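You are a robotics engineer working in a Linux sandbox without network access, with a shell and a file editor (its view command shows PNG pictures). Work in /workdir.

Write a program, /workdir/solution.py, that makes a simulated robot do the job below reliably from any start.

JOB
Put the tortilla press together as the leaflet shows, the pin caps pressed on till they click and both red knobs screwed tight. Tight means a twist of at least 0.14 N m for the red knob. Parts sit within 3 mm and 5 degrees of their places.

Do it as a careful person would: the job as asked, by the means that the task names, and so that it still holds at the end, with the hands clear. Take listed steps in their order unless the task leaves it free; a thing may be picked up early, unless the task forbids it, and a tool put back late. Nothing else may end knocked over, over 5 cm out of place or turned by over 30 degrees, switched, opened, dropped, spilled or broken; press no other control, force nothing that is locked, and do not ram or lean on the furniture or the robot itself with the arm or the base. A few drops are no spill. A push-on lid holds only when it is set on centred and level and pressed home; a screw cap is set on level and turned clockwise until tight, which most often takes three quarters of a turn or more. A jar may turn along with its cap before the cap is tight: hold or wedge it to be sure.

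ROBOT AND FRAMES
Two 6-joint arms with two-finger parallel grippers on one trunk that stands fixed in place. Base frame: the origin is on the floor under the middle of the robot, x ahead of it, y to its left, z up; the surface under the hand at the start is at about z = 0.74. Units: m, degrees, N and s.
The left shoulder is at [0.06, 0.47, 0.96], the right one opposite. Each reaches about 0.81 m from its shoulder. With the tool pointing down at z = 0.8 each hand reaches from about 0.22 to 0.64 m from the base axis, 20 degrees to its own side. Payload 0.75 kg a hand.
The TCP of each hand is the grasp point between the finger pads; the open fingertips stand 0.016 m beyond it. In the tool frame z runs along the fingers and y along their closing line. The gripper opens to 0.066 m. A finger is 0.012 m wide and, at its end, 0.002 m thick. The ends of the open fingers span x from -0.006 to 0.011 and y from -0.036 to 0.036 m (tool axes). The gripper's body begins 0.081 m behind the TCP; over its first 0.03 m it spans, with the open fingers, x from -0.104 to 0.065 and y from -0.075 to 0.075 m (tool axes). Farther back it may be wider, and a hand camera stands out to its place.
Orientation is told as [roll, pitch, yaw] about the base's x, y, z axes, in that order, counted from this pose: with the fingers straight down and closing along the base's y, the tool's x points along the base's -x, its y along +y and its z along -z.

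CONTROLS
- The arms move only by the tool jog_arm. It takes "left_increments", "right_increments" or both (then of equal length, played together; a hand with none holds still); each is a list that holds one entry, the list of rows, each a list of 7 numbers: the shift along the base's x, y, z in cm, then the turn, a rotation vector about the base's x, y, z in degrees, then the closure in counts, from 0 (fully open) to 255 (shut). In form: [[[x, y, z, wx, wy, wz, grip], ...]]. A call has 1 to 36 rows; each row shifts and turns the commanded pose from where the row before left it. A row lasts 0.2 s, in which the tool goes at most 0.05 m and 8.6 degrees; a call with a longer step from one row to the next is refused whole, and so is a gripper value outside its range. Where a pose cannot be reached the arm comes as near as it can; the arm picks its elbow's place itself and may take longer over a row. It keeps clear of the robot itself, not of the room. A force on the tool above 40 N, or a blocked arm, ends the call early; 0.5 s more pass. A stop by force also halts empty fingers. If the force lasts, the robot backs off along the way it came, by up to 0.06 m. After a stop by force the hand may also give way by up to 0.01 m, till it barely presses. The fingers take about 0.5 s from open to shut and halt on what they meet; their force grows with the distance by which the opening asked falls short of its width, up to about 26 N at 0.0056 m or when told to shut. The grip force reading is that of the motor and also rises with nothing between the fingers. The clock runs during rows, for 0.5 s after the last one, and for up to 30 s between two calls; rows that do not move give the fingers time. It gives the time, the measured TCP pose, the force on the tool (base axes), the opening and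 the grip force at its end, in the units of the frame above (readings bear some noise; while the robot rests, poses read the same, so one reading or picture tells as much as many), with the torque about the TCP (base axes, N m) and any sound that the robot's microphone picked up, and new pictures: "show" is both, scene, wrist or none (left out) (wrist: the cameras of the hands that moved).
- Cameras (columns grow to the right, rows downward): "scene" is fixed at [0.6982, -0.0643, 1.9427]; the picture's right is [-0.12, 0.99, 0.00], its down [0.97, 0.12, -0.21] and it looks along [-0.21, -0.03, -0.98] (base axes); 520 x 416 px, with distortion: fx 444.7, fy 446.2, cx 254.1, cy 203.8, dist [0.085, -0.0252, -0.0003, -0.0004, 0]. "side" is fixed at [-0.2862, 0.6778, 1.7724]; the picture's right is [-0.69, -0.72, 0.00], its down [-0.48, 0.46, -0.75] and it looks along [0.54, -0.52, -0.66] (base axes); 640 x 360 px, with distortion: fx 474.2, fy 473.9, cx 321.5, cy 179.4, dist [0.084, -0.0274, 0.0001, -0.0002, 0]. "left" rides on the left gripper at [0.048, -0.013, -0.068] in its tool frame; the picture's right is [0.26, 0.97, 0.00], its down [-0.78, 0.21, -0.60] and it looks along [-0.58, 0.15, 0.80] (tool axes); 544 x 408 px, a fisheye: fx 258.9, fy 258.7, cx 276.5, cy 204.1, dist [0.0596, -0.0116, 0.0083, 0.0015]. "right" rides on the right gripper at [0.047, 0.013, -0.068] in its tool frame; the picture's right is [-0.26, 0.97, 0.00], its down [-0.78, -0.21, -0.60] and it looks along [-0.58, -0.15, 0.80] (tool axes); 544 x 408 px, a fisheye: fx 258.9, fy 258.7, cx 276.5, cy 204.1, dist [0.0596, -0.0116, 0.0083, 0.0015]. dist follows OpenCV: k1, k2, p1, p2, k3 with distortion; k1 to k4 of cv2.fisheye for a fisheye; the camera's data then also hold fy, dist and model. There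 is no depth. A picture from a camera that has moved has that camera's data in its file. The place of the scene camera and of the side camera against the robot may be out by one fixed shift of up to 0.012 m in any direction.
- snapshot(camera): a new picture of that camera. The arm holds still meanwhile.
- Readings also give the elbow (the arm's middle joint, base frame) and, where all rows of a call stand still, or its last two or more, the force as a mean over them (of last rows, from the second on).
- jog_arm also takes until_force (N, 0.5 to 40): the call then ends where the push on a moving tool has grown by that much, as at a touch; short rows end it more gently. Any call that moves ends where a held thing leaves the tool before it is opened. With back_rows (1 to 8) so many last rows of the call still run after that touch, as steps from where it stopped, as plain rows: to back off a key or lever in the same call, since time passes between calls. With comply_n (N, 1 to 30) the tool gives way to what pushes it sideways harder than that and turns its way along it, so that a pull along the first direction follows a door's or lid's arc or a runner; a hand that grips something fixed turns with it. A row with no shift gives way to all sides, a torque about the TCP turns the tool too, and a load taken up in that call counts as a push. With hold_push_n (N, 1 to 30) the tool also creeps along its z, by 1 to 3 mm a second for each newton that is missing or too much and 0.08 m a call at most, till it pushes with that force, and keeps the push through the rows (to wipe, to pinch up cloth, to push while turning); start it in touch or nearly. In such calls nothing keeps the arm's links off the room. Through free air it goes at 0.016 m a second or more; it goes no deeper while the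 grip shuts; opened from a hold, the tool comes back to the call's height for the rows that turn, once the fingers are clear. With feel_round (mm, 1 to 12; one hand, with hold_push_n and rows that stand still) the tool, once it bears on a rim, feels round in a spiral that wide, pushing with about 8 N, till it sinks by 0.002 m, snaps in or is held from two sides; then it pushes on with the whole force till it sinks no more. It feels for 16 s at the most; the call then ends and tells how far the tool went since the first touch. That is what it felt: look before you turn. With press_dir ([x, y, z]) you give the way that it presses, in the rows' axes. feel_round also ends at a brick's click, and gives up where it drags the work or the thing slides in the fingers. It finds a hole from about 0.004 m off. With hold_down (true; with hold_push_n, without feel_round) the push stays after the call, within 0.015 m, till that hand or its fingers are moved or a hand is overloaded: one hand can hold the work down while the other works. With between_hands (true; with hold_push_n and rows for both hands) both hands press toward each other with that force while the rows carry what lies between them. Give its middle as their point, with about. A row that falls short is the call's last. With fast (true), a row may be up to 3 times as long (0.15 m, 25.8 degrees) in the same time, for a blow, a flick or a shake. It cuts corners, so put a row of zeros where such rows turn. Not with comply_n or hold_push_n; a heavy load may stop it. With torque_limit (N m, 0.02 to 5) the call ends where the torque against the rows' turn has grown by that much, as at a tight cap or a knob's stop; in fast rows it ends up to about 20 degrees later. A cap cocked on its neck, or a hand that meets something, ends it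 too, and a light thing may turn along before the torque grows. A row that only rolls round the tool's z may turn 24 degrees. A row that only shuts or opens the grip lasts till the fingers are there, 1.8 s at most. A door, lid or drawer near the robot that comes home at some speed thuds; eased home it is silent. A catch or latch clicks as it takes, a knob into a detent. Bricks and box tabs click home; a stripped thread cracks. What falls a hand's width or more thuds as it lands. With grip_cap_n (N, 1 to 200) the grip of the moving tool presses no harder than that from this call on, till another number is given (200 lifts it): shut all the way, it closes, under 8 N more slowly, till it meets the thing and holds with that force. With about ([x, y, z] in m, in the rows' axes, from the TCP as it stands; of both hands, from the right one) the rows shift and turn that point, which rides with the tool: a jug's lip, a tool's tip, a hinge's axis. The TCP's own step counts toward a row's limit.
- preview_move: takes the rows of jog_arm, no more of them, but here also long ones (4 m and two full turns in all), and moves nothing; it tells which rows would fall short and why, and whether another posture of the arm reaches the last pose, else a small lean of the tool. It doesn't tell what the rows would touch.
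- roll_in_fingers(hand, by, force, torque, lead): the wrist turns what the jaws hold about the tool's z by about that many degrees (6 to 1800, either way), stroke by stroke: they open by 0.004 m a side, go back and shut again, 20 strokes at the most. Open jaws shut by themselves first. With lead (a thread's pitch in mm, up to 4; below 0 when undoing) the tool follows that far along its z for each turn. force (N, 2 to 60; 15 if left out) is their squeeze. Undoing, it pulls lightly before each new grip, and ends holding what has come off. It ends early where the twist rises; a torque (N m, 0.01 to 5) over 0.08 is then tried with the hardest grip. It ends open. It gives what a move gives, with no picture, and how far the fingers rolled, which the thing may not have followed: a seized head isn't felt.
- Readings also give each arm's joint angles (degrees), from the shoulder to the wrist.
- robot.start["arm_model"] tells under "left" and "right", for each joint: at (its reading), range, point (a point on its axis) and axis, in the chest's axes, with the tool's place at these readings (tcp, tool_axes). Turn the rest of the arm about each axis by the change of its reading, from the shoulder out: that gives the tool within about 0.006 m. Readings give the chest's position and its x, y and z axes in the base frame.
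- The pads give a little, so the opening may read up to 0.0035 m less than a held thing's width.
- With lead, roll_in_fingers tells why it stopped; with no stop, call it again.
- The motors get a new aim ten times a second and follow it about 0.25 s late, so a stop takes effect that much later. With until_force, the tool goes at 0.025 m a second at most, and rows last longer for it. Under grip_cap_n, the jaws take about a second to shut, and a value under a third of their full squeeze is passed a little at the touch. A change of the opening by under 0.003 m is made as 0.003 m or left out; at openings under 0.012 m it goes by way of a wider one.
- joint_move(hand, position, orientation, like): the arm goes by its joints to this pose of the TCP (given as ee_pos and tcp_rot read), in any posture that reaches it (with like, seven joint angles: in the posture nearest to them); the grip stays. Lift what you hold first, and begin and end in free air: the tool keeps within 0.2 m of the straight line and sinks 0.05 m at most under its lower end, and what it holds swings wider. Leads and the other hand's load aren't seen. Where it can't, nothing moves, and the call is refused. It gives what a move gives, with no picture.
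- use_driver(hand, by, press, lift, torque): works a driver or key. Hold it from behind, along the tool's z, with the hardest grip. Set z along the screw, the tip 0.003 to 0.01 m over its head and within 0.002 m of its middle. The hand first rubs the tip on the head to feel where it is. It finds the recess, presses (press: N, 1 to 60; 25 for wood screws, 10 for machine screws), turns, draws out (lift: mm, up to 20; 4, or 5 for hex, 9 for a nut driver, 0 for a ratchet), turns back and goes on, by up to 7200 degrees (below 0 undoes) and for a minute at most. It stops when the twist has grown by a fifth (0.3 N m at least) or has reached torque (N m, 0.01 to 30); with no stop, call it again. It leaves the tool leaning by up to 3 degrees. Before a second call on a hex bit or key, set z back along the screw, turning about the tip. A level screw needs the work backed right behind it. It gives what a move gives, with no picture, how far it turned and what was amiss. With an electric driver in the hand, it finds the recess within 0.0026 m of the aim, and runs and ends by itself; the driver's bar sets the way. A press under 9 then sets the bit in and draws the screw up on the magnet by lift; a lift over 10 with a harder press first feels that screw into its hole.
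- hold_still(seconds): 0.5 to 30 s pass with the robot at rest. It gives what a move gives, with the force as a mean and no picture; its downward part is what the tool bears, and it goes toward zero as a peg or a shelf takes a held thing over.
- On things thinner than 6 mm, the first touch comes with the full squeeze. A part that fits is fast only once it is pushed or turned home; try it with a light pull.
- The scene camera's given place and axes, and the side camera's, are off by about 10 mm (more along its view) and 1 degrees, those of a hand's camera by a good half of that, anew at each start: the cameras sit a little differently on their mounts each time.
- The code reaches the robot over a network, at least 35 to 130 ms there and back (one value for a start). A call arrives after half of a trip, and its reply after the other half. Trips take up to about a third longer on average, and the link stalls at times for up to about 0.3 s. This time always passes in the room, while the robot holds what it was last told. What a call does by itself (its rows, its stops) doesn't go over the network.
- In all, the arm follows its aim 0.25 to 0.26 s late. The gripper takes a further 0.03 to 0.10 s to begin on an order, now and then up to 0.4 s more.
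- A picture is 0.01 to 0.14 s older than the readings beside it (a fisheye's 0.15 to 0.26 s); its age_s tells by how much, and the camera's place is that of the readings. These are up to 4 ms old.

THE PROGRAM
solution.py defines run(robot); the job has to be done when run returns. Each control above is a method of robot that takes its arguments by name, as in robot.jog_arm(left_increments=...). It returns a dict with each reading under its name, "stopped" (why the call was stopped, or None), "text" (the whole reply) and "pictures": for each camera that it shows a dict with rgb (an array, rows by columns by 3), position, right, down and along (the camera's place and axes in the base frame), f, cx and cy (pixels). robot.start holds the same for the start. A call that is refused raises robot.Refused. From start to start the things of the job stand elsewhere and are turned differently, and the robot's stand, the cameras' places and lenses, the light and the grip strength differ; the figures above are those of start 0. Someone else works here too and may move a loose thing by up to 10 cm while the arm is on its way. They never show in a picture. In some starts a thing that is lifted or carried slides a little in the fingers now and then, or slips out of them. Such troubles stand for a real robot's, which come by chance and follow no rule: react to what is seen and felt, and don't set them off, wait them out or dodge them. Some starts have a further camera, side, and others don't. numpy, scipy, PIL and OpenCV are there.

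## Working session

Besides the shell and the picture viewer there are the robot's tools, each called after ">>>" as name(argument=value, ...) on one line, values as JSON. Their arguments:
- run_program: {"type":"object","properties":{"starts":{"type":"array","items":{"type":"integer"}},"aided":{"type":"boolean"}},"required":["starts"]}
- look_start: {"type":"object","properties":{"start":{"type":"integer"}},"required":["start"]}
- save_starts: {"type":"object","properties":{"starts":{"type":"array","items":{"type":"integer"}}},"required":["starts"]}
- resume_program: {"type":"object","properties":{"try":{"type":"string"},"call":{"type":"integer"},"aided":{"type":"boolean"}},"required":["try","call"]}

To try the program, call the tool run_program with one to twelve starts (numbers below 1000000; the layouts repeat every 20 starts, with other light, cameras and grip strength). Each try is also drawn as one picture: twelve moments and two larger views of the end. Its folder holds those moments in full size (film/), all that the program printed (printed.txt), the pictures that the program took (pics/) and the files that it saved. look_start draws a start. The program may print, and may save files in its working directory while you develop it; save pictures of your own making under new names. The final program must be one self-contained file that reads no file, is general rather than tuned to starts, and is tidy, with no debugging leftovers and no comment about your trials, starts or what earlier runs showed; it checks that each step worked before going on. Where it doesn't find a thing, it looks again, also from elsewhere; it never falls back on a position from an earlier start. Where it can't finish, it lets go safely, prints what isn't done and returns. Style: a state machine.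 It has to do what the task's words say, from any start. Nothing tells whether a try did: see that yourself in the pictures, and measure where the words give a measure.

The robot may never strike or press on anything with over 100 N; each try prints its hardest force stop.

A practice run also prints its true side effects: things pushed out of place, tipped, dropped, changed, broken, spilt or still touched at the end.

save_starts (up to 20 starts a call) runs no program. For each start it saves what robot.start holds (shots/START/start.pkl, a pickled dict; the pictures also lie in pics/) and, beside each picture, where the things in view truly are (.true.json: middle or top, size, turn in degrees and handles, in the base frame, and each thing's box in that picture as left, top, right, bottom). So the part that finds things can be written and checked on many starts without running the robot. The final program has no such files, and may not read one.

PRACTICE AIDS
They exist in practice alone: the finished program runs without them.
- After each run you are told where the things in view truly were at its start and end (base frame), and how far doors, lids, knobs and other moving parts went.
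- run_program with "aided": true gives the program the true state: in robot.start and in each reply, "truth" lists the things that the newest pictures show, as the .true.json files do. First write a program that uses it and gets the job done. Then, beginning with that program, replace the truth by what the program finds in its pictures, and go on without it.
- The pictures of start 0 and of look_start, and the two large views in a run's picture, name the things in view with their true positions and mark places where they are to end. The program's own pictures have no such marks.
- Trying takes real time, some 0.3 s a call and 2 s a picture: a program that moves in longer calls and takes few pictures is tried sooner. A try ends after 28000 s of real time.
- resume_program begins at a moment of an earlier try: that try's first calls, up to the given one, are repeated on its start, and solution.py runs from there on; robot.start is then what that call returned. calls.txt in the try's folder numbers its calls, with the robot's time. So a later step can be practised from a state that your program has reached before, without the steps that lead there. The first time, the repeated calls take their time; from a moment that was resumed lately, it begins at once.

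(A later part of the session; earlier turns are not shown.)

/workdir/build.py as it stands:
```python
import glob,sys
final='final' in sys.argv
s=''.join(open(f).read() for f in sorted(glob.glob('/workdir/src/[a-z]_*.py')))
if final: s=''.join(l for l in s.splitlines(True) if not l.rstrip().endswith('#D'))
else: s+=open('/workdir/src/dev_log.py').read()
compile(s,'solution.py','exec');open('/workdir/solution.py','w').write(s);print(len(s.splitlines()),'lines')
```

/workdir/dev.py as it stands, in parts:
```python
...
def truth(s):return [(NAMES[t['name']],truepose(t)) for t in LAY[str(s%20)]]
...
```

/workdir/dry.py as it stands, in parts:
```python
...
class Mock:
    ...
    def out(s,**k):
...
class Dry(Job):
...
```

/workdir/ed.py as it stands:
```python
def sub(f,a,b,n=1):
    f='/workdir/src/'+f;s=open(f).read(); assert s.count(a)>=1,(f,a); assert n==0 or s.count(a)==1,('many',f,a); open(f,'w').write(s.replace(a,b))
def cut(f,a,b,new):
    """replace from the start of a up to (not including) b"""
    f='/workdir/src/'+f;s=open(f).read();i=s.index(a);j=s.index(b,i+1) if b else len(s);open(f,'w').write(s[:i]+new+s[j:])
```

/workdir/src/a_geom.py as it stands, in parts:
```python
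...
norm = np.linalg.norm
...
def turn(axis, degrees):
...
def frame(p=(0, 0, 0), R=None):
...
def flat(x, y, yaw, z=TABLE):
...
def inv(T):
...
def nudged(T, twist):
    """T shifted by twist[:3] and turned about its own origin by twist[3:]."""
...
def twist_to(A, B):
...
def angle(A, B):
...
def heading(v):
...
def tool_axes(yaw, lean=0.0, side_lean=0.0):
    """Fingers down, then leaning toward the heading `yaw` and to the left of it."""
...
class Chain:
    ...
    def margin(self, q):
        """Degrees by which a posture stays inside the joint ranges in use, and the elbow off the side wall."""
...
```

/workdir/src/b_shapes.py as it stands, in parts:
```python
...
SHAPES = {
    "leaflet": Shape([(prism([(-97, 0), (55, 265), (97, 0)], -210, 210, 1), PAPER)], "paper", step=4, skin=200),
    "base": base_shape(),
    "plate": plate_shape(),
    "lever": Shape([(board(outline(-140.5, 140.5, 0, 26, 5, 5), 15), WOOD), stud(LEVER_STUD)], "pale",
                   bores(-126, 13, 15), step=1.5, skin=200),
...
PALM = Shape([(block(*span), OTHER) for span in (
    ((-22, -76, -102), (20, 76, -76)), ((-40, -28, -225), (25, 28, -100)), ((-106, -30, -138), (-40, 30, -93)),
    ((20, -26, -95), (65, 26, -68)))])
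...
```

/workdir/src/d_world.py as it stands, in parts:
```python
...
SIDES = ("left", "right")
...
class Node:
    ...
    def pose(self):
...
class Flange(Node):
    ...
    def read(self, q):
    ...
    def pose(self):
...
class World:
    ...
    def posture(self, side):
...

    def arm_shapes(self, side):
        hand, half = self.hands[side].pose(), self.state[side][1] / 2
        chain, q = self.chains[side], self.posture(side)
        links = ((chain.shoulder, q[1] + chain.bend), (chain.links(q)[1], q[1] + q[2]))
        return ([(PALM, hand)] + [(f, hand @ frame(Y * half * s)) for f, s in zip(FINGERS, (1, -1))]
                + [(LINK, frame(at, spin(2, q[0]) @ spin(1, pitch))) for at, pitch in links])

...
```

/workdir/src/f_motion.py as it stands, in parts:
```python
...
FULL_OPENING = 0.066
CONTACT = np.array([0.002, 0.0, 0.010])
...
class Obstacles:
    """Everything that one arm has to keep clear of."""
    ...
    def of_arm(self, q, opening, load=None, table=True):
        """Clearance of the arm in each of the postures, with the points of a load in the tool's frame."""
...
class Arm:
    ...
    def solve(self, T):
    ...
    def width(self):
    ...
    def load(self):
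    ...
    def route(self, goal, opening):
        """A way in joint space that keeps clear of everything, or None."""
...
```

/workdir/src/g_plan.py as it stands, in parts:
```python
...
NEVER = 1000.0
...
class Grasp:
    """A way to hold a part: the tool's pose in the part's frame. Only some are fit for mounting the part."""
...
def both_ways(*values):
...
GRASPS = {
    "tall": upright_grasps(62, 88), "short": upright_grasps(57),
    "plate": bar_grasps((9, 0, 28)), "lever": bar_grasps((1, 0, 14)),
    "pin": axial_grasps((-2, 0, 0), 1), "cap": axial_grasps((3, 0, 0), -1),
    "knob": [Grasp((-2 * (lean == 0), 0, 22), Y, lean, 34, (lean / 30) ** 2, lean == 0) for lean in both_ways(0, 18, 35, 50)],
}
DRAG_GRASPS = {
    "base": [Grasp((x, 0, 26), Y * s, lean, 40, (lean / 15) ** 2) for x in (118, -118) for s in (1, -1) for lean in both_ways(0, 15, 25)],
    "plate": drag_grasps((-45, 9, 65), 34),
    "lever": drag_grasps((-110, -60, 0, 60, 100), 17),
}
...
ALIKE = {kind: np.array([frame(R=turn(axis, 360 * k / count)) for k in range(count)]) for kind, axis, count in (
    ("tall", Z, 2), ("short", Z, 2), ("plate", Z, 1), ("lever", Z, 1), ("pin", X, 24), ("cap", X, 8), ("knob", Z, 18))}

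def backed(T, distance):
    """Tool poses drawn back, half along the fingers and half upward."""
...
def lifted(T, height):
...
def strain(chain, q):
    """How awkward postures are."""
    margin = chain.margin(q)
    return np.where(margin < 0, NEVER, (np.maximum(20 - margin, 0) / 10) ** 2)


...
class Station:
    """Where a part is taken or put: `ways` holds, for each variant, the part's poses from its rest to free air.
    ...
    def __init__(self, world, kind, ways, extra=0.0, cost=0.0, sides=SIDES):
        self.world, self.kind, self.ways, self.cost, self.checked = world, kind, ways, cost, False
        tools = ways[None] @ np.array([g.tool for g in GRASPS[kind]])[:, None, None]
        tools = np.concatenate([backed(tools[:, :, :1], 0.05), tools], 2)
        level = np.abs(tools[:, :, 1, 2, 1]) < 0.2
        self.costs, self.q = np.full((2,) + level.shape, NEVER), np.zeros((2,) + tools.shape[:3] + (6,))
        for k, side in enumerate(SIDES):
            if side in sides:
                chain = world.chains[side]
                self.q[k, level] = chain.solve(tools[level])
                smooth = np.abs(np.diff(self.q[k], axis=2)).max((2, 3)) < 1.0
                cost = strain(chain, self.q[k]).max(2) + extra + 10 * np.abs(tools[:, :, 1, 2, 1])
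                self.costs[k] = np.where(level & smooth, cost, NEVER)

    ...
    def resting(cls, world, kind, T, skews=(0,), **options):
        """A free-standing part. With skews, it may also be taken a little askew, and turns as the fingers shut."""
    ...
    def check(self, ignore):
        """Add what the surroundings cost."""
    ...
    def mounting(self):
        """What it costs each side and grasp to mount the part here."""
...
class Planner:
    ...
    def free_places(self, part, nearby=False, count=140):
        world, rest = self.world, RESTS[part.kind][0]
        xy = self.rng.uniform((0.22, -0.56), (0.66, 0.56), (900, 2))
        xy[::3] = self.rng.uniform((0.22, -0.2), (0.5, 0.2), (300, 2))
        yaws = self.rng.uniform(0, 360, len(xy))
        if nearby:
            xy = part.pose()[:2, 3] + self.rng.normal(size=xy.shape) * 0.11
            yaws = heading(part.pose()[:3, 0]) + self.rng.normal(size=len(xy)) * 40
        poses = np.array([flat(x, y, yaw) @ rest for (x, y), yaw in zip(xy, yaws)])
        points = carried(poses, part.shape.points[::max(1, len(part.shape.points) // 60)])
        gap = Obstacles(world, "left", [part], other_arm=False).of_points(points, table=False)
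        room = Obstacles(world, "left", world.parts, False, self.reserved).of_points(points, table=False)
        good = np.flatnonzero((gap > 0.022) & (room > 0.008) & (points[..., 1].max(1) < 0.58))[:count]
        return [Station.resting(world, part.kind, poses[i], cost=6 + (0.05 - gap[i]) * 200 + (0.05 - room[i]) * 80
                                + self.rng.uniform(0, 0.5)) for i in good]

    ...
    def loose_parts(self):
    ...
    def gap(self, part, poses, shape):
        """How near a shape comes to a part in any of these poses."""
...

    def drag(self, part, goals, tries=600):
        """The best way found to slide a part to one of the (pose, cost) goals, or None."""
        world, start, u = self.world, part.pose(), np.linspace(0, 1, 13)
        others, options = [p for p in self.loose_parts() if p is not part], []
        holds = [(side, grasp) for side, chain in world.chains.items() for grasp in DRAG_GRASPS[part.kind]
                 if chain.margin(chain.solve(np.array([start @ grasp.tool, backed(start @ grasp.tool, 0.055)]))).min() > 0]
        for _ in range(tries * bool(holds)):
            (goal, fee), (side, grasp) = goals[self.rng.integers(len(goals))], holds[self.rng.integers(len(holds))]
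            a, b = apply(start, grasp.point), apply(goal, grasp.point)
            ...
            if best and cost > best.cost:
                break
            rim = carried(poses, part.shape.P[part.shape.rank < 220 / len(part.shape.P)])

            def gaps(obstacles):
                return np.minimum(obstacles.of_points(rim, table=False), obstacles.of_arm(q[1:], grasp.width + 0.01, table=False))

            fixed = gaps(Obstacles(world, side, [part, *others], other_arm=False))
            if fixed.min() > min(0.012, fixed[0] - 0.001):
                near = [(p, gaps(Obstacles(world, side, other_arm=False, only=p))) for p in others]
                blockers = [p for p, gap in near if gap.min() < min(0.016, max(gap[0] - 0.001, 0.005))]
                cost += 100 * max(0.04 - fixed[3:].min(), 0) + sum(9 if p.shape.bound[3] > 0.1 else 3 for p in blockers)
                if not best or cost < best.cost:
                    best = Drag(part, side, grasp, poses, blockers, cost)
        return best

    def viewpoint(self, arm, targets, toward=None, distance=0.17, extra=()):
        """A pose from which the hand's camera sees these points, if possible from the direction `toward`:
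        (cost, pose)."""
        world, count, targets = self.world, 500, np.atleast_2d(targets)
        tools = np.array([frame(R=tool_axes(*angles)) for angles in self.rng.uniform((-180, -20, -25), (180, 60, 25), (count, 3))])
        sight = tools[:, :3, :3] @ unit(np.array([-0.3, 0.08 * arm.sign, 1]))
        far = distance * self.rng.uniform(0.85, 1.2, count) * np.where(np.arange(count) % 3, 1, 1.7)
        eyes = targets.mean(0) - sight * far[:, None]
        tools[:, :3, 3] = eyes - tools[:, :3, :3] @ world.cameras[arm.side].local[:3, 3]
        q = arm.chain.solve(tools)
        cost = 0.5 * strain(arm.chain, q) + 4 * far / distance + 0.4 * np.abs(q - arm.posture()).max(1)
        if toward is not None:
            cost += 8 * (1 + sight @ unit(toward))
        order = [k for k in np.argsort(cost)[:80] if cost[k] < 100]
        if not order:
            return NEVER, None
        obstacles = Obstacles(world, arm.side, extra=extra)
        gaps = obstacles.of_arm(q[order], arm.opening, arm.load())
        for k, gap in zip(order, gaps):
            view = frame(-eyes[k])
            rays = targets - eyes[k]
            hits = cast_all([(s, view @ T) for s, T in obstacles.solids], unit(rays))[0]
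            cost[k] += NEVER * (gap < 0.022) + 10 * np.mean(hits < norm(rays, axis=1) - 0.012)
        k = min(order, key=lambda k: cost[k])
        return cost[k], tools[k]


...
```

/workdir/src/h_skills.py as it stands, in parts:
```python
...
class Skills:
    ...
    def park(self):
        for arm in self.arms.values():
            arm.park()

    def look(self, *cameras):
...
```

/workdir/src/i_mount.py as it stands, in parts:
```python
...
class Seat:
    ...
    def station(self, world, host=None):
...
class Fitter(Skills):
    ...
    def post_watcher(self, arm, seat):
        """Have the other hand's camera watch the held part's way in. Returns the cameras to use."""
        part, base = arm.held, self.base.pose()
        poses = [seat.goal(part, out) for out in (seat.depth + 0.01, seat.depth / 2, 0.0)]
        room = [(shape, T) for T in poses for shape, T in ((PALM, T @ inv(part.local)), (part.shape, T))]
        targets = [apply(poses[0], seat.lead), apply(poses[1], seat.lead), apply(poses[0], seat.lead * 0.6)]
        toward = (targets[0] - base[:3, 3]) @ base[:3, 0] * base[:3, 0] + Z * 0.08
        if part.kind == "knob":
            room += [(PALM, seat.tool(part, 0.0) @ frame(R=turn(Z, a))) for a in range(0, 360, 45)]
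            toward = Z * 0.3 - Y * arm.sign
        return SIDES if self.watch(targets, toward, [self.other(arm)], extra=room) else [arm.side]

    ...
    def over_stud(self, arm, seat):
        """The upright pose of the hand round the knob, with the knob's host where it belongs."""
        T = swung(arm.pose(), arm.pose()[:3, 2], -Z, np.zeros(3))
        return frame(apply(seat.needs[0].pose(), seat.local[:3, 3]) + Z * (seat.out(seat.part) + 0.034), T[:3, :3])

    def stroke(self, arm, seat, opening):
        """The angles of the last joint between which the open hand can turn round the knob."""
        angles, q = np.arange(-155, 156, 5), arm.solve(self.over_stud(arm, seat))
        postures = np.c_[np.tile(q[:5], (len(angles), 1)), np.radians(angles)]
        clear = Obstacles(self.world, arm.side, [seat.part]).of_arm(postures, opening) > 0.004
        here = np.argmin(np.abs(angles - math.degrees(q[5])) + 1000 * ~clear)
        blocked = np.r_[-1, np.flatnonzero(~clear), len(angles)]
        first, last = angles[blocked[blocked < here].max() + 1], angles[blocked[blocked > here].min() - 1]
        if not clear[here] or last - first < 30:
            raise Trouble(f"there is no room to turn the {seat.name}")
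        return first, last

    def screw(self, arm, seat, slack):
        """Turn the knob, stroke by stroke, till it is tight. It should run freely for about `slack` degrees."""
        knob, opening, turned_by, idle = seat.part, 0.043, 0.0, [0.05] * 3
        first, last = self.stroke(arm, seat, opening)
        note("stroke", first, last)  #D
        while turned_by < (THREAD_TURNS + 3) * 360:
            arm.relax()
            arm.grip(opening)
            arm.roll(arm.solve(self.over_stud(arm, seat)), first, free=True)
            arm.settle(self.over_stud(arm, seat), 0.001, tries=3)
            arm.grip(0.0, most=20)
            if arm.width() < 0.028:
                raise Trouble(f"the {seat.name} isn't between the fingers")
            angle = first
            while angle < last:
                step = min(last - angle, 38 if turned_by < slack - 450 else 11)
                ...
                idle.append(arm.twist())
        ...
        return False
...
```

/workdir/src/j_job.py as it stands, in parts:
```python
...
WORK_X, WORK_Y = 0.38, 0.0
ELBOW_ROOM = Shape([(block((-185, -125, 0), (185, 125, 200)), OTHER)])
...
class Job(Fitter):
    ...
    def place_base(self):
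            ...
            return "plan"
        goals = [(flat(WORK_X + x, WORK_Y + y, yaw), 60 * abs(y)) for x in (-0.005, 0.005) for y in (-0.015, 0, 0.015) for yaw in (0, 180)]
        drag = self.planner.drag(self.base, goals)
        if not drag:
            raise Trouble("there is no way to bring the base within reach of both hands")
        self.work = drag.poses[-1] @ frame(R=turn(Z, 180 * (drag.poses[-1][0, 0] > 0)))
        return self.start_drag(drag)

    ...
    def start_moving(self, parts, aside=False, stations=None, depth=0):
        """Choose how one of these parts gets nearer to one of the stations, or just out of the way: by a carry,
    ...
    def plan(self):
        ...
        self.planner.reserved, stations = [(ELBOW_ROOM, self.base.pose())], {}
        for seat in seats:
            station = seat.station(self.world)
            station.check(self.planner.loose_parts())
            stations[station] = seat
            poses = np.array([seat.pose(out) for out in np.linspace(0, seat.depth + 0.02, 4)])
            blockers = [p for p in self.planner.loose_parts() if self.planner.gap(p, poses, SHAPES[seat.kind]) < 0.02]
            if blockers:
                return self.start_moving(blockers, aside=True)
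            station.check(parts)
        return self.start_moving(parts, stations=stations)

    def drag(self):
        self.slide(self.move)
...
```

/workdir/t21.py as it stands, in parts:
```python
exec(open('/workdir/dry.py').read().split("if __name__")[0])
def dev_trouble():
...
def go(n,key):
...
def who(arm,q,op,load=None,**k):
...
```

```bash
cd /workdir && export OMP_NUM_THREADS=1; cat > t22.py <<'EOF'
exec(open('/workdir/t21.py').read().split("if __name__")[0])
go(0,'no way');L=FR[-1].f_locals;b=J.base
import inspect
src=open('src/g_plan.py').read();i=src.index('    def drag(');j=src.index('    def viewpoint')
import textwrap
exec(textwrap.dedent(src[i:j]).replace("        if fixed.min() >","        print(side,grasp.point,round(cost,1),(fixed*1000).round(),who(J.arms[side],q[1:],0.05)) if np.random.rand()<0.05 else 0\n        if fixed.min() >"))
drag(J.planner,b,L['goals'])
go(5,'no hand');VERB[0]=1
k=[p for p in J.planner.loose_parts() if p.kind=='knob'][0];print(k.pose()[:3,3])
o=Station.resting(J.world,'knob',k.pose());print(o.costs.min(2));o.check([k]);print(o.costs.min(2))
st=J.seat.station(J.world);print(st.costs.min(2));st.check([k]);print(st.costs.min(2))
EOF
python3 t22.py
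```

```text
Traceback (most recent call last):
  File "/workdir/t22.py", line 1, in <module>
    exec(open('/workdir/t21.py').read().split("if __name__")[0])
    ~~~~^^^^^^^^^^^^^^^^^^^^^^^^^^^^^^^^^^^^^^^^^^^^^^^^^^^^^^^^
  File "<string>", line 1
    exec(open('/workdir/dry.py').read().split("
                                              ^
SyntaxError: unterminated string literal (detected at line 1)
```

```bash
cd /workdir && export OMP_NUM_THREADS=1; sed -i '1s/.*/exec(open("\/workdir\/t21.py").read().split("\\nif __name")[0])/' t22.py; python3 t22.py
```

```text
Setback: there is no way to bring the base within reach of both hands.
TROUBLE there is no way to bring the base within reach of both hands
left [0.12 0.   0.03] 11.7 [30. 30. 30. 30. 30. 30. 30. 30. 30. 24. 14.  7.  3.] {'base1': -7.8, 'tall5': 24.7, 'tall6': 11.0, 'short7': -7.7, 'all': -7.8}
left [0.12 0.   0.03] 14.0 [30. 26. 26. 29. 30. 30. 30. 30. 30. 30. 30. 22.  3.] {'base1': -13.2, 'tall5': 24.7, 'tall6': 26.9, 'short7': 11.0, 'all': -13.2}
left [0.12 0.   0.03] 14.3 [ 30.  27.  25.  25.  26.  30.  30.  30.  30.  30.  30.  16. -21.] {'base1': -0.0, 'tall5': -14.4, 'tall6': -23.5, 'short7': -10.0, 'all': -23.5}
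left [0.12 0.   0.03] 15.0 [ 30.  19.  12.   7.   6.   9.  16.  28.  30.  30.  30.  21. -21.] {'base1': -13.8, 'tall5': 16.9, 'tall6': 15.4, 'short7': 14.4, 'all': -20.9}
left [0.12 0.   0.03] 15.9 [30. 30. 30. 30. 30. 30. 30. 30. 30. 30. 26.  8. -6.] {'base1': -10.5, 'tall5': 24.7, 'tall6': 16.8, 'short7': -7.9, 'all': -10.5}
left [0.12 0.   0.03] 16.0 [ 30.  30.  30.  30.  30.  30.  30.  30.  30.  30.  14.  -4. -21.] {'base1': -12.8, 'tall5': 16.9, 'tall6': 12.8, 'short7': -7.8, 'all': -20.9}
left [0.12 0.   0.03] 16.3 [30. 30. 30. 30. 30. 30. 30. 30. 30. 30. 21.  6. -6.] {'base1': -10.5, 'tall5': 24.7, 'tall6': 15.9, 'short7': -9.3, 'all': -10.5}
left [0.12 0.   0.03] 17.5 [ 30.  22.  17.  16.  17.  22.  30.  30.  30.  30.  30.  21. -11.] {'base1': -13.8, 'tall5': 16.9, 'tall6': 15.4, 'short7': 27.3, 'all': -13.8}
Setback: no clear way for the left hand.
TROUBLE no clear way for the left hand
Setback: no hand can get the knob.
TROUBLE no hand can get the knob
[ 0.64 -0.01  0.74]
[[1000. 1000. 1000. 1000. 1000. 1000. 1000.]
 [1000. 1000. 1000. 1000. 1000. 1000. 1000.]]
[[1000. 1000. 1000. 1000. 1000. 1000. 1000.]
 [1000. 1000. 1000. 1000. 1000. 1000. 1000.]]
[[0. 0. 0. 0. 0. 0. 0.]
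 [0. 0. 0. 0. 0. 0. 0.]]
[[0. 0. 0. 0. 0. 0. 0.]
 [0. 0. 0. 0. 0. 0. 0.]]
```

```bash
cd /workdir && export OMP_NUM_THREADS=1; cat > t23.py <<'EOF'
exec(open("/workdir/t21.py").read().split("\nif __name")[0])
R=Mock(5);J=Dry(R);c=J.world.chains['left'];print(c.upper,c.fore,c.hand,np.degrees(c.bend),c.shoulder,R.start['arm_model']['left']['range'])
for d in (0.70,0.73,0.75,0.77,0.79):
  for lean in (35,42,50,56,62):
    T=frame((0.06+d,0.47,0.762),tool_axes(0,lean))@frame(-CONTACT)
    q=c.solve(np.array([T,backed(T,0.05),lifted(T,0.03)]))
    if c.margin(q).min()>-15:print(d,lean,np.degrees(q[:,[1,2,4]]).round().tolist(),c.margin(q).round(),(Obstacles(J.world,'left',other_arm=False).of_arm(q,0.05)*1000).round())
for s in range(20):
    o=[(k,round(min(norm(T[:2,3]-(0.06,y)) for y in(0.47,-0.47)),2)) for k,T in truth(s) if k!='leaflet']
    print(s,[(k,float(d)) for k,d in o if d>0.68],end=' ')
EOF
python3 t23.py
```

```text
0.30585517814809016 0.3000117664359183 0.19973797836165258 11.226724451121695 [0.06 0.47 0.96] [[-175.0, 175.0], [-104.0, 70.0], [0.0, 0.0], [2.0, 178.0], [-175.0, 175.0], [-105.0, 126.0], [-175.0, 175.0]]
0.7 35 [[65.0, 44.0, 36.0], [56.0, 53.0, 36.0], [62.0, 44.0, 39.0]] [-0.  9.  3.] [14. 30. 30.]
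0.7 42 [[61.0, 55.0, 22.0], [52.0, 64.0, 22.0], [58.0, 56.0, 25.0]] [ 4. 10.  7.] [14. 30. 30.]
0.7 50 [[59.0, 63.0, 7.0], [50.0, 73.0, 7.0], [56.0, 65.0, 10.0]] [-5. -5. -2.] [14. 30. 30.]
0.73 42 [[71.0, 35.0, 32.0], [59.0, 49.0, 29.0], [67.0, 37.0, 34.0]] [-6.  6. -2.] [14. 30. 30.]
0.73 50 [[66.0, 49.0, 15.0], [56.0, 61.0, 13.0], [63.0, 50.0, 17.0]] [-1.  1.  2.] [14. 30. 30.]
0.73 56 [[65.0, 55.0, 4.0], [55.0, 67.0, 2.0], [61.0, 56.0, 6.0]] [ -8. -10.  -6.] [14. 30. 30.]
0.75 50 [[73.0, 34.0, 22.0], [61.0, 51.0, 18.0], [69.0, 36.0, 24.0]] [-8.  4. -4.] [14. 30. 30.]
0.75 56 [[71.0, 43.0, 10.0], [59.0, 59.0, 6.0], [67.0, 45.0, 12.0]] [-6. -6. -2.] [14. 30. 30.]
0.77 62 [[77.0, 34.0, 7.0], [63.0, 55.0, 0.0], [72.0, 38.0, 8.0]] [-12. -12.  -7.] [ 3. 30. 30.]
0 [] 1 [('tall', 0.72), ('short', 0.69)] 2 [] 3 [] 4 [] 5 [('tall', 0.73), ('knob', 0.74)] 6 [('tall', 0.7), ('tall', 0.71)] 7 [] 8 [] 9 [] 10 [] 11 [('tall', 0.73)] 12 [('tall', 0.69)] 13 [] 14 [] 15 [('short', 0.69), ('tall', 0.69)] 16 [] 17 [] 18 [] 19 [('tall', 0.74), ('short', 0.7)] 
```

```bash
cd /workdir && export OMP_NUM_THREADS=1; python3 - <<'EOF'
from ed import *
sub('g_plan.py','''    return np.where(margin < 0, NEVER, (np.maximum(20 - margin, 0) / 10) ** 2)''','''    return np.where(margin < -4, NEVER, (np.maximum(20 - margin, 0) / 10) ** 2 + 4 * np.maximum(-margin, 0))''')
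sub('g_plan.py','''for lean in both_ways(0, 18, 35, 50)],''','''
             for lean in both_ways(0, 18, 35, 44, 50, 55)],''')
sub('g_plan.py',''', lean == 0) \n''',''', lean == 0)\n''')
sub('g_plan.py','''        return [Station.resting(world, part.kind, poses[i], cost=6 + (0.05 - gap[i]) * 200 + (0.05 - room[i]) * 80
                                + self.rng.uniform(0, 0.5)) for i in good]''','''        fees = (30 if part.kind == "pin" else 6) + (0.05 - gap) * 200 + (0.05 - room) * 80 + self.rng.uniform(0, 0.5, len(gap))
        return [Station.resting(world, part.kind, poses[i], cost=fees[i]) for i in good]''')
sub('d_world.py','''    def arm_shapes(self, side):
        hand, half = self.hands[side].pose(), self.state[side][1] / 2
        chain, q = self.chains[side], self.posture(side)
''','''    def arm_shapes(self, side, hand=None):
        """The arm's shapes with their poses: as it is, or with the hand at the given pose."""
        chain, half = self.chains[side], self.state[side][1] / 2
        hand, q = (self.hands[side].pose(), self.posture(side)) if hand is None else (hand, chain.solve(hand))
''')
sub('i_mount.py','''        room = [(shape, T) for T in poses for shape, T in ((PALM, T @ inv(part.local)), (part.shape, T))]
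''','''        tools = [T @ inv(part.local) for T in poses]
        room = [(part.shape, T) for T in poses]
        room += [solid for T in (*tools, backed(tools[-1], 0.05)) for solid in self.world.arm_shapes(arm.side, T)]
''')
sub('h_skills.py','''        for arm in self.arms.values():
            arm.park()
''','''        """Bring both hands home; one that is hemmed in goes last."""
        for arm in sorted(self.arms.values(), key=lambda arm: arm.route(arm.solve(arm.home), FULL_OPENING) is None):
            arm.park()
''')
sub('i_mount.py','(seat.out(seat.part) + 0.034)','(seat.out(seat.part) + 0.037)')
sub('i_mount.py','''        clear = Obstacles(self.world, arm.side, [seat.part]).of_arm(postures, opening) > 0.004
''','''        gaps = Obstacles(self.world, arm.side, [seat.part]).of_arm(postures, opening)
        clear = gaps >= min(0.003, np.percentile(gaps, 35))
''')
sub('i_mount.py','seat.part, 0.043, 0.0','seat.part, 0.041, 0.0')
sub('j_job.py','''        goals = [(flat(WORK_X + x, WORK_Y + y, yaw), 60 * abs(y)) for x in (-0.005, 0.005) for y in (-0.015, 0, 0.015) for yaw in (0, 180)]
        drag = self.planner.drag(self.base, goals)
''','''        goals = [(flat(WORK_X + x, WORK_Y + y, yaw), 60 * abs(y)) for x in (-0.005, 0.005) for y in (-0.015, 0, 0.015) for yaw in (0, 180)]
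        halfway = [(nudged(T, twist_to(T, goal) * 0.55), fee) for goal, fee in goals if angle(T, goal) < 100]
        drag = self.planner.drag(self.base, goals) or self.planner.drag(self.base, halfway)
''')
sub('j_job.py','''        self.work = drag.poses[-1] @ frame(R=turn(Z, 180 * (drag.poses[-1][0, 0] > 0)))
''','')
EOF
(python3 dry.py 0 1 2 3 4 5 6 7 8 9 > /tmp/d1.txt 2>&1 &) ; python3 dry.py 10 11 12 13 14 15 17 18 19 > /tmp/d2.txt 2>&1; sleep 15; cat /tmp/d1.txt /tmp/d2.txt | grep -v "^The press\|^Setback" | uniq -c | cut -c5-330 | sed 's/(short r) (short r)//;s/(pin l) (cap r)//g'
```

```text
  1 0 sim 1654 pics 342 cpu 12 surve (short l*) (DRAG base l) (DRAG base l) (short r) (short l) (tall l) (tall l*) (tall r) (plate r)  (DRAG lever l) (lever l)  (knob l) (knob r) check
  1 1 sim 1611 pics 346 cpu 11 surve (DRAG base r) (short r) (short r*) (short r) (tall l) (tall l*) (tall r) (plate r)  (lever l*) (lever l)  (knob l*) (knob l) (knob r) check
  1 2 sim 1603 pics 342 cpu 10 surve (knob l*) (knob r*) (DRAG base r)  (tall l) (tall l*) (tall r) (plate r)  (lever l)  (knob l) (knob l) check
  1 3 sim 1645 pics 344 cpu 11 surve (short r*) (tall l*) (DRAG base r)  (tall l) (tall l*) (tall r) (plate r)  (DRAG lever l) (lever l)  (knob l) (knob r) check
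  1 4 sim 1658 pics 352 cpu 12 surve (knob l*) (knob l*) (DRAG base r)  (tall l) (tall l*) (tall r) (plate r)  (DRAG lever l) (lever l) (pin l*)  (knob l) (knob l) check
  9    TROUBLE lever's knob Trouble: no hand can get the knob ['run', 'plan', 'start_moving']
  1 Not done: lever's knob.
  1 5 sim 1321 pics 328 cpu 13 surve (DRAG base r)  (tall r) (tall l*) (tall l) (plate r)  (DRAG lever l) (lever l) (pin l*)  (knob r*) (knob l) recov recov recov recov recov recov recov recov recov
  1 6 sim 1606 pics 335 cpu 14 surve (DRAG base r)  (tall l*) (tall l) (tall r) (plate r)  (lever l) (pin l) (cap r*) (cap r) (knob l) (knob r) check
  1 7 sim 1576 pics 340 cpu 9 surve (short r*) (tall l*) (DRAG base r)  (tall l) (tall l*) (tall r) (plate r)  (lever l)  (knob l) (knob r) check
  1 8 sim 1641 pics 350 cpu 10 surve (short r*) (tall l*) (DRAG base r)  (tall l) (tall l*) (tall r) (plate r)  (DRAG lever l) (lever l) (pin l*)  (knob l) (knob r) check
  1 10 sim 1696 pics 352 cpu 12 surve (short r*) (tall l*) (knob l*) (DRAG base l)  (tall l) (tall l*) (tall r) (plate r)  (DRAG lever l) (lever l)  (knob l) (knob r) check
  1 11 sim 1566 pics 336 cpu 10 surve (tall l*) (DRAG base r)  (tall l) (tall l*) (tall r) (plate r)  (lever l)  (knob l) (knob r) check
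  1 12 sim 1525 pics 334 cpu 10 surve (DRAG base r)  (tall l) (tall l*) (tall r) (plate r)  (lever l)  (knob l) (knob r*) (knob r) check
  1 13 sim 1639 pics 348 cpu 10 surve (knob l*) (tall l*) (DRAG base r) (short r) (short r*) (short r) (tall l) (tall l*) (tall r) (plate r)  (lever l)  (knob l) (knob r) check
  1 14 sim 1573 pics 334 cpu 10 surve (DRAG base r)  (tall l) (tall l*) (tall r) (plate r)  (DRAG lever l) (lever l)  (knob l) (knob r) check
  1 15 sim 1539 pics 330 cpu 9 surve (DRAG base r)  (tall l) (tall l*) (tall r) (plate r)  (lever l)  (knob l) (knob r) check
  1 17 sim 1684 pics 358 cpu 14 surve (tall l*) (short r*) (DRAG base r)  (tall l) (tall l*) (tall r) (plate r*) (plate r)  (knob l*) (DRAG lever l) (lever l)  (knob l) (knob r) check
  1 18 sim 1509 pics 328 cpu 9 surve (knob l*) (DRAG base r)  (tall r) (tall l) (plate r)  (lever l)  (knob l) (knob l) check
  1    TROUBLE tall upright Trouble: no clear way for the left hand ['run', 'take', 'take', 'put_down', 'bring', 'travel']
  1 19 sim 1551 pics 336 cpu 11 surve (DRAG base l) (short r) (short l) (tall l) (tall l*) recov (tall l*) (tall r) (plate r)  (lever l)  (knob l) (knob r) check
```

```bash
cd /workdir && export OMP_NUM_THREADS=1; cat > t22.py <<'EOF'
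exec(open("/workdir/t21.py").read().split("\nif __name")[0])
go(5,'no hand');VERB[0]=1
k=[p for p in J.planner.loose_parts() if p.kind=='knob'][0];print(k.pose()[:3,3])
o=Station.resting(J.world,'knob',k.pose());print(o.costs.min(2))
for i,s in enumerate(SIDES):
    g,v=np.unravel_index(np.argmin(o.costs[i]),o.costs[i].shape);print(s,o.q[i,g,v]*57.3,who(J.arms[s],o.q[i,g,v],0.05))
go(19,'no clear');L=FR[-1].f_locals;a=L['self'];q=a.solve(L['T']);print(L['T'],q*57.3,a.posture()*57.3,who(a,q[None],a.width(),a.load()),who(a,a.posture()[None],a.width(),a.load()))
EOF
python3 t22.py
```

```text
Setback: no hand can get the knob.
TROUBLE no hand can get the knob
[ 0.64 -0.01  0.74]
[[1000. 1000. 1000. 1000. 1000. 1000. 1000. 1000. 1000. 1000. 1000.]
 [1000. 1000. 1000. 1000. 1000. 1000. 1000. 1000. 1000. 1000. 1000.]]
left [[ -53.04   81.     11.23   51.43  109.71 -107.52]
 [ -51.57   84.16   11.23   51.02  106.58 -109.15]
 [ -51.57   82.04   11.23   51.53  107.91 -107.41]] {'base1': 3.2, 'plate2': -10.8, 'lever3': 15.5, 'tall5': 0.5, 'pin9': -9.2, 'knob11': -10.2, 'all': -10.8}
right [[ 30.36  62.31  50.94  60.02  30.67 -76.32]
 [ 31.58  74.62  34.48  53.74  31.99 -68.46]
 [ 31.58  70.38  37.22  51.86  32.9  -66.23]] {'leaflet0': 14.7, 'tall6': 26.2, 'knob12': 8.8, 'cap14': 23.9, 'all': 8.8}
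== survey 0
== take_stock 46
== place_base 47
base at [ 0.44 -0.04] 117.0
drag options base 12 16 174
drag 14.5 base left [0.12 0.   0.03] [ 0.39 -0.  ] []
== drag 47
settled left 0 0.0
settled left 0 0.0
gripped base 38.0 force 0.0
== take_stock 71
== place_base 78
base at [0.38 0.  ] -179.99942692412597
== plan 78
carry short cost 0.3 direct 0.3 (np.int64(1), np.int64(5)) []
carry short cost 0.1 direct 0.1 (np.int64(1), np.int64(5)) []
carry short cost 7.7 direct 7.7 (np.int64(0), np.int64(9)) []
carry short cost 8.4 direct 8.4 (np.int64(0), np.int64(9)) []
== take 78
settled right 0 0.0
settled right 0 0.0
gripped short 28.0 force 0.2
== fit 96
align short 0 17.5 [ -4.02  -0.04 -17.03  -0.01   0.    -0.  ] []
settled right 0 0.0
align short 1 0.0 [-0. -0. -0. -0.  0. -0.] []
align short 0 8.2 [ 4.  -0.  -7.2 -0.   0.  -0. ] []
settled right 0 0.0
align short 1 0.0 [-0.   -0.    0.02  0.   -0.   -0.  ] []
feed 0.8 at [37.   0.   0.7] rot [ 0. -0.  0.] lead [37.   0.   0.7] [384.99   0.02]
feed 0.8 at [33.   0.   0.7] rot [0. 0. 0.] lead [33.   0.   0.7] [384.99   0.02]
feed 0.8 at [29.   0.   0.7] rot [ 0. -0.  0.] lead [29.   0.   0.7] [384.99   0.02]
feed 0.8 at [25.   0.   0.7] rot [ 0. -0.  0.] lead [25.   0.   0.7] [384.99   0.02]
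feed 0.8 at [21.   0.   0.7] rot [ 0. -0.  0.] lead [21.   0.   0.7] [384.99   0.02]
feed 0.8 at [17.   0.   0.7] rot [0. 0. 0.] lead [17.   0.   0.7] [384.99   0.02]
feed 0.8 at [13.   0.   0.7] rot [0. 0. 0.] lead [13.   0.   0.7] [384.99   0.02]
feed 0.8 at [9.  0.  0.7] rot [0. 0. 0.] lead [9.  0.  0.7] [384.99   0.02]
feed 0.8 at [5.  0.  0.7] rot [0. 0. 0.] lead [5.  0.  0.7] [384.99   0.02]
feed 0.8 at [1.  0.  0.7] rot [0. 0. 0.] lead [1.  0.  0.7] [384.99   0.02]
feed 0.8 at [-0.5  0.   0.7] rot [0. 0. 0.] lead [-0.5  0.   0.7] [384.99   0.02]
left short at [-0.5  0.   0. ] rot [0. 0. 0.] lead [-0.5  0.   0. ]
== take_stock 134
== plan 140
carry short cost 7.8 direct 7.8 (np.int64(0), np.int64(9)) []
== take 140
settled left 0 0.0
settled left 0 0.0
gripped short 28.0 force 0.0
== fit 163
align short 0 17.5 [ -4.02   0.04 -17.06   0.01   0.    -0.  ] []
settled left 0 0.0
align short 1 0.0 [-0.    0.01 -0.01  0.    0.   -0.  ] []
align short 0 8.2 [ 4.    0.01 -7.21  0.    0.   -0.  ] []
settled left 0 0.1
align short 1 0.1 [ 0.01 -0.02  0.04 -0.01 -0.   -0.  ] []
feed 0.8 at [37.  -0.   0.7] rot [-0. -0. -0.] lead [37.  -0.   0.7] [384.99   0.02]
feed 0.8 at [33.  -0.   0.7] rot [-0. -0. -0.] lead [33.  -0.   0.7] [384.99   0.02]
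feed 0.8 at [29.  -0.   0.7] rot [-0. -0.  0.] lead [29.  -0.   0.7] [384.99   0.02]
feed 0.8 at [25.  -0.   0.7] rot [-0. -0.  0.] lead [25.  -0.   0.7] [384.99   0.02]
feed 0.8 at [21.1 -0.   0.7] rot [-0. -0. -0.] lead [21.1 -0.   0.7] [384.99   0.02]
feed 0.8 at [17.1 -0.   0.7] rot [-0. -0.  0.] lead [17.1 -0.   0.7] [384.99   0.02]
feed 0.8 at [13.1 -0.   0.7] rot [-0. -0.  0.] lead [13.1 -0.   0.7] [384.99   0.02]
feed 0.8 at [ 9.1 -0.   0.7] rot [-0. -0.  0.] lead [ 9.1 -0.   0.7] [384.99   0.02]
feed 0.8 at [ 5.1 -0.   0.7] rot [-0. -0.  0.] lead [ 5.1 -0.   0.7] [384.99   0.02]
feed 0.8 at [ 1.1 -0.   0.7] rot [-0. -0. -0.] lead [ 1.1 -0.   0.7] [384.99   0.02]
feed 0.8 at [-0.5 -0.   0.7] rot [-0. -0. -0.] lead [-0.5 -0.   0.7] [384.99   0.02]
left short at [-0.5  0.   0. ] rot [0. 0. 0.] lead [-0.5  0.   0. ]
== take_stock 201
== plan 208
carry tall cost 24.5 direct 1003.6 (np.int64(0), np.int64(21)) [array([0.52, 0.39])]
carry tall cost 27.5 direct 1003.4 (np.int64(0), np.int64(11)) [array([ 0.26, -0.18])]
carry tall cost 3.4 direct 3.4 (np.int64(0), np.int64(8)) []
carry tall cost 7.4 direct 7.4 (np.int64(0), np.int64(20)) []
== take 208
settled left 0 0.0
settled left 0 0.0
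gripped tall 28.0 force 0.0
== fit 236
align tall 0 17.6 [  3.95   0.03 -17.17   0.01   0.02  -0.  ] []
settled left 0 0.0
align tall 1 0.0 [-0.02  0.01 -0.03  0.    0.    0.  ] []
align tall 0 8.3 [-4.02  0.01 -7.23  0.    0.    0.  ] []
settled left 0 0.1
align tall 1 0.1 [ 0.03 -0.02  0.04 -0.   -0.01 -0.  ] []
feed 0.8 at [-37.   -0.    0.7] rot [-0. -0. -0.] lead [-37.   -0.    0.7] [384.99   0.02]
feed 0.8 at [-32.9  -0.    0.7] rot [-0. -0. -0.] lead [-32.9  -0.    0.7] [384.99   0.02]
feed 0.8 at [-28.9  -0.    0.7] rot [-0. -0.  0.] lead [-28.9  -0.    0.7] [384.99   0.02]
feed 0.8 at [-24.9  -0.    0.7] rot [-0. -0.  0.] lead [-24.9  -0.    0.7] [384.99   0.02]
feed 0.8 at [-20.9  -0.    0.7] rot [-0. -0. -0.] lead [-20.9  -0.    0.7] [384.99   0.02]
feed 0.8 at [-16.9  -0.    0.7] rot [-0. -0.  0.] lead [-16.9  -0.    0.7] [384.99   0.02]
feed 0.8 at [-12.9  -0.    0.7] rot [-0. -0.  0.] lead [-12.9  -0.    0.7] [384.99   0.02]
feed 0.8 at [-8.9 -0.   0.7] rot [-0. -0.  0.] lead [-8.9 -0.   0.7] [384.99   0.02]
feed 0.8 at [-4.9 -0.   0.7] rot [-0. -0.  0.] lead [-4.9 -0.   0.7] [384.99   0.02]
feed 0.8 at [-0.9 -0.   0.7] rot [-0. -0.  0.] lead [-0.9 -0.   0.7] [384.99   0.02]
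feed 0.8 at [ 0.5 -0.   0.7] rot [-0. -0.  0.] lead [ 0.5 -0.   0.7] [384.99   0.02]
left tall at [ 0.5 -0.   0. ] rot [0. 0. 0.] lead [0.5 0.  0. ]
== take_stock 274
== plan 281
carry tall cost 28.3 direct 1003.5 (np.int64(0), np.int64(21)) [array([ 0.37, -0.19])]
== take 281
settled left 0 0.1
settled left 0 0.0
gripped tall 28.0 force 0.0
Setback: no clear way for the left hand.
TROUBLE no clear way for the left hand
[[ 0.44 -0.63  0.63  0.36]
 [-0.36 -0.77 -0.52 -0.18]
 [ 0.82  0.   -0.57  0.86]
 [ 0.    0.    0.    1.  ]] [-72.17  60.38  45.1   50.27  35.3  115.2 ] [ -19.52   61.69   42.48  -43.19   30.99 -125.9 ] {} {'leaflet0': -4.0, 'all': -4.0}
```

```bash
cd /workdir && export OMP_NUM_THREADS=1; python3 - <<'EOF'
from ed import *
cut('g_plan.py','''    "knob": [Grasp((-2''','''}
DRAG_GRASPS''','''    "knob": [Grasp((-2, 0, 22), Y, 0, 34, 0)] + [Grasp((lean / 40, 0, 22 + abs(lean) / 14), Y, lean, 34, (lean / 30) ** 2, False)
                                                 for lean in both_ways(18, 35, 43, 48, 51, 54)],
''')
sub('g_plan.py','("knob", Z, 18)','("knob", Z, 30)')
sub('j_job.py','''            station.check(parts)
        return''','''            station.check(parts)
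            blockers = [p for p in self.planner.loose_parts() if p not in parts and self.planner.gap(p, poses, ELBOW_ROOM) < 0]
        return''') if 0 else None
cut('j_job.py','''        for seat in seats:
            station = seat.station(self.world)''','''    def drag(self):''','''        for seat in seats:
            station, way = seat.station(self.world), np.array([seat.pose(out) for out in np.linspace(0, seat.depth + 0.02, 4)])
            station.check(parts)
            room = 0.02 if station.mounting().min() < NEVER else 0.049
            blockers = [p for p in self.planner.loose_parts() if self.planner.gap(p, way, SHAPES[seat.kind]) < room]
            if blockers:
                return self.start_moving(blockers, aside=True)
            stations[station] = seat
        return self.start_moving(parts, stations=stations)

''')
EOF
python3 - <<'EOF'
exec(open("/workdir/dev.py").read())
g=GRASPS['knob'][-1];print(g.point,g.tool)
EOF
python3 dry.py 5 9 25 45| cut -c1-300
```

```text
[0.   0.   0.03] [[-0.59  0.   -0.81  0.01]
 [ 0.    1.    0.    0.  ]
 [ 0.81  0.   -0.59  0.03]
 [ 0.    0.    0.    1.  ]]
The press is put together.
5 sim 1667 pics 352 cpu 16 surve (DRAG base r) (short r) (short r) (tall r) (tall l*) (tall l) (plate r) (pin l) (cap r) (DRAG lever l) (lever l) (pin l*) (pin l) (cap r) (knob r*) (knob l) (knob r*) (knob r) check
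The press is put together.
9 sim 1551 pics 318 cpu 14 surve (short r*) (tall l*) (DRAG base r) (short r) (short r) (tall l) (tall r) (plate r) (pin l) (cap r) (DRAG lever l) (lever l) (pin l) (cap r) (knob l) (knob r) check
The press is put together.
25 sim 1704 pics 350 cpu 16 surve (DRAG base r) (short r) (short r) (tall r) (tall l*) (tall l) (plate r) (pin l) (cap r) (DRAG lever l) (lever l) (pin l*) (pin l) (cap r) (knob r*) (knob l) (knob r*) (knob r) check
The press is put together.
45 sim 1670 pics 352 cpu 16 surve (DRAG base r) (short r) (short r) (tall r) (tall l*) (tall l) (plate r) (pin l) (cap r) (DRAG lever l) (lever l) (pin l*) (pin l) (cap r) (knob r*) (knob l) (knob r*) (knob r) check
```

```bash
cd /workdir && export OMP_NUM_THREADS=1; cat > t22.py <<'EOF'
exec(open("/workdir/t21.py").read().split("\nif __name")[0])
old=Dry.take
def take(s):
    if s.move.part.kind=='pin' and not s.move.mounts:
        k=s.move.part;o=Station.resting(J.world,'pin',k.pose());print(k.pose()[:3,3],heading(k.pose()[:3,0]));print(o.costs.min(2)[0]);o.check([k]);print(o.costs.min(2)[0])
        st=s.seat.station(J.world);print(st.costs.min(2)[0]);st.check([k]);print(st.costs.min(2)[0]);
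        for g in (4,5,12,13):
            v=np.argmin(o.costs[0,g]);print(g,(o.q[0,g,v,1]*57.3).round(),(st.q[0,g,np.argmin(st.costs[0,g]),1]*57.3).round())
        raise KeyboardInterrupt
    return old(s)
Dry.take=take
go(8,'xx');go(4,'xx')
EOF
python3 t22.py
```

```text
[0.42 0.32 0.76] -25.0
[   1.56    0.      0.      1.87 1000.   1000.   1000.   1000.   1000.   1000.   1000.   1000.   1000.   1000.   1000.   1000.  ]
[1000.   1000.      1.74    3.61 1000.   1000.   1000.   1000.   1000.   1000.   1000.   1000.   1000.   1000.   1000.   1000.  ]
[1000.   1000.   1000.      0.38    0.01    0.      0.      0.   1000.   1000.   1000.      0.3     0.01    0.      0.      0.  ]
[1000.   1000.   1000.      1.83    1.37    1.4     1.43    1.45 1000.   1000.   1000.      1.62    1.43    1.46    1.49    1.5 ]
4 [-22.  21. 133. -69.   1.  72.] [-38.  46.  64. -25.  56.  63.]
5 [ -22.   21.  137. -171.   10.  173.] [-36.  45.  69. -33.  51.  71.]
12 [ -22.   21.  133. -103.    1.  -74.] [ -38.   46.   65.  -25.   55. -116.]
13 [ -22.   21.  137. -171.   11.   -6.] [ -36.   44.   70.  -34.   51. -108.]
[0.45 0.3  0.76] -25.999999999999996
[  20.67    0.      0.      0.88 1000.   1000.   1000.   1000.   1000.   1000.   1000.   1000.   1000.   1000.   1000.   1000.  ]
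[1000.   1000.      1.75    2.63 1000.   1000.   1000.   1000.   1000.   1000.   1000.   1000.   1000.   1000.   1000.   1000.  ]
[1000.   1000.   1000.      0.82    0.11    0.02    0.      0.   1000.   1000.   1000.      0.69    0.08    0.01    0.      0.  ]
[1000.   1000.   1000.      2.28    1.47    1.42    1.44    1.45 1000.   1000.   1000.      2.01    1.51    1.47    1.49    1.5 ]
4 [-23.  25. 125. -15.   5.  17.] [-39.  48.  60. -24.  57.  61.]
5 [ -23.   25.  129. -163.    6.  166.] [-38.  46.  66. -32.  52.  69.]
12 [ -23.   25.  125.  -17.    4. -160.] [ -39.   48.   61.  -24.   56. -118.]
13 [ -23.   25.  130. -165.    6.  -12.] [ -37.   46.   67.  -33.   51. -110.]
```

```bash
cd /workdir && export OMP_NUM_THREADS=1; python3 - <<'EOF'
from ed import *
sub('g_plan.py','level = np.abs(tools[:, :, 1, 2, 1]) < 0.2','level = np.abs(tools[:, :, 1, 2, 1]) < 0.3')
EOF
python3 dry.py 4 8 | cut -c1-300; python3 build.py
```

```text
The press is put together.
4 sim 1597 pics 346 cpu 12 surve (knob l*) (knob l*) (DRAG base r) (short r) (short r) (tall l) (tall l*) (tall r) (plate r) (pin l) (cap r) (DRAG lever l) (lever l) (pin l) (cap r) (knob l) (knob l) check
The press is put together.
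8 sim 1600 pics 344 cpu 11 surve (short r*) (tall l*) (DRAG base r) (short r) (short r) (tall l) (tall l*) (tall r) (plate r) (pin l) (cap r) (DRAG lever l) (lever l) (pin l) (cap r) (knob l) (knob r) check
2633 lines
```

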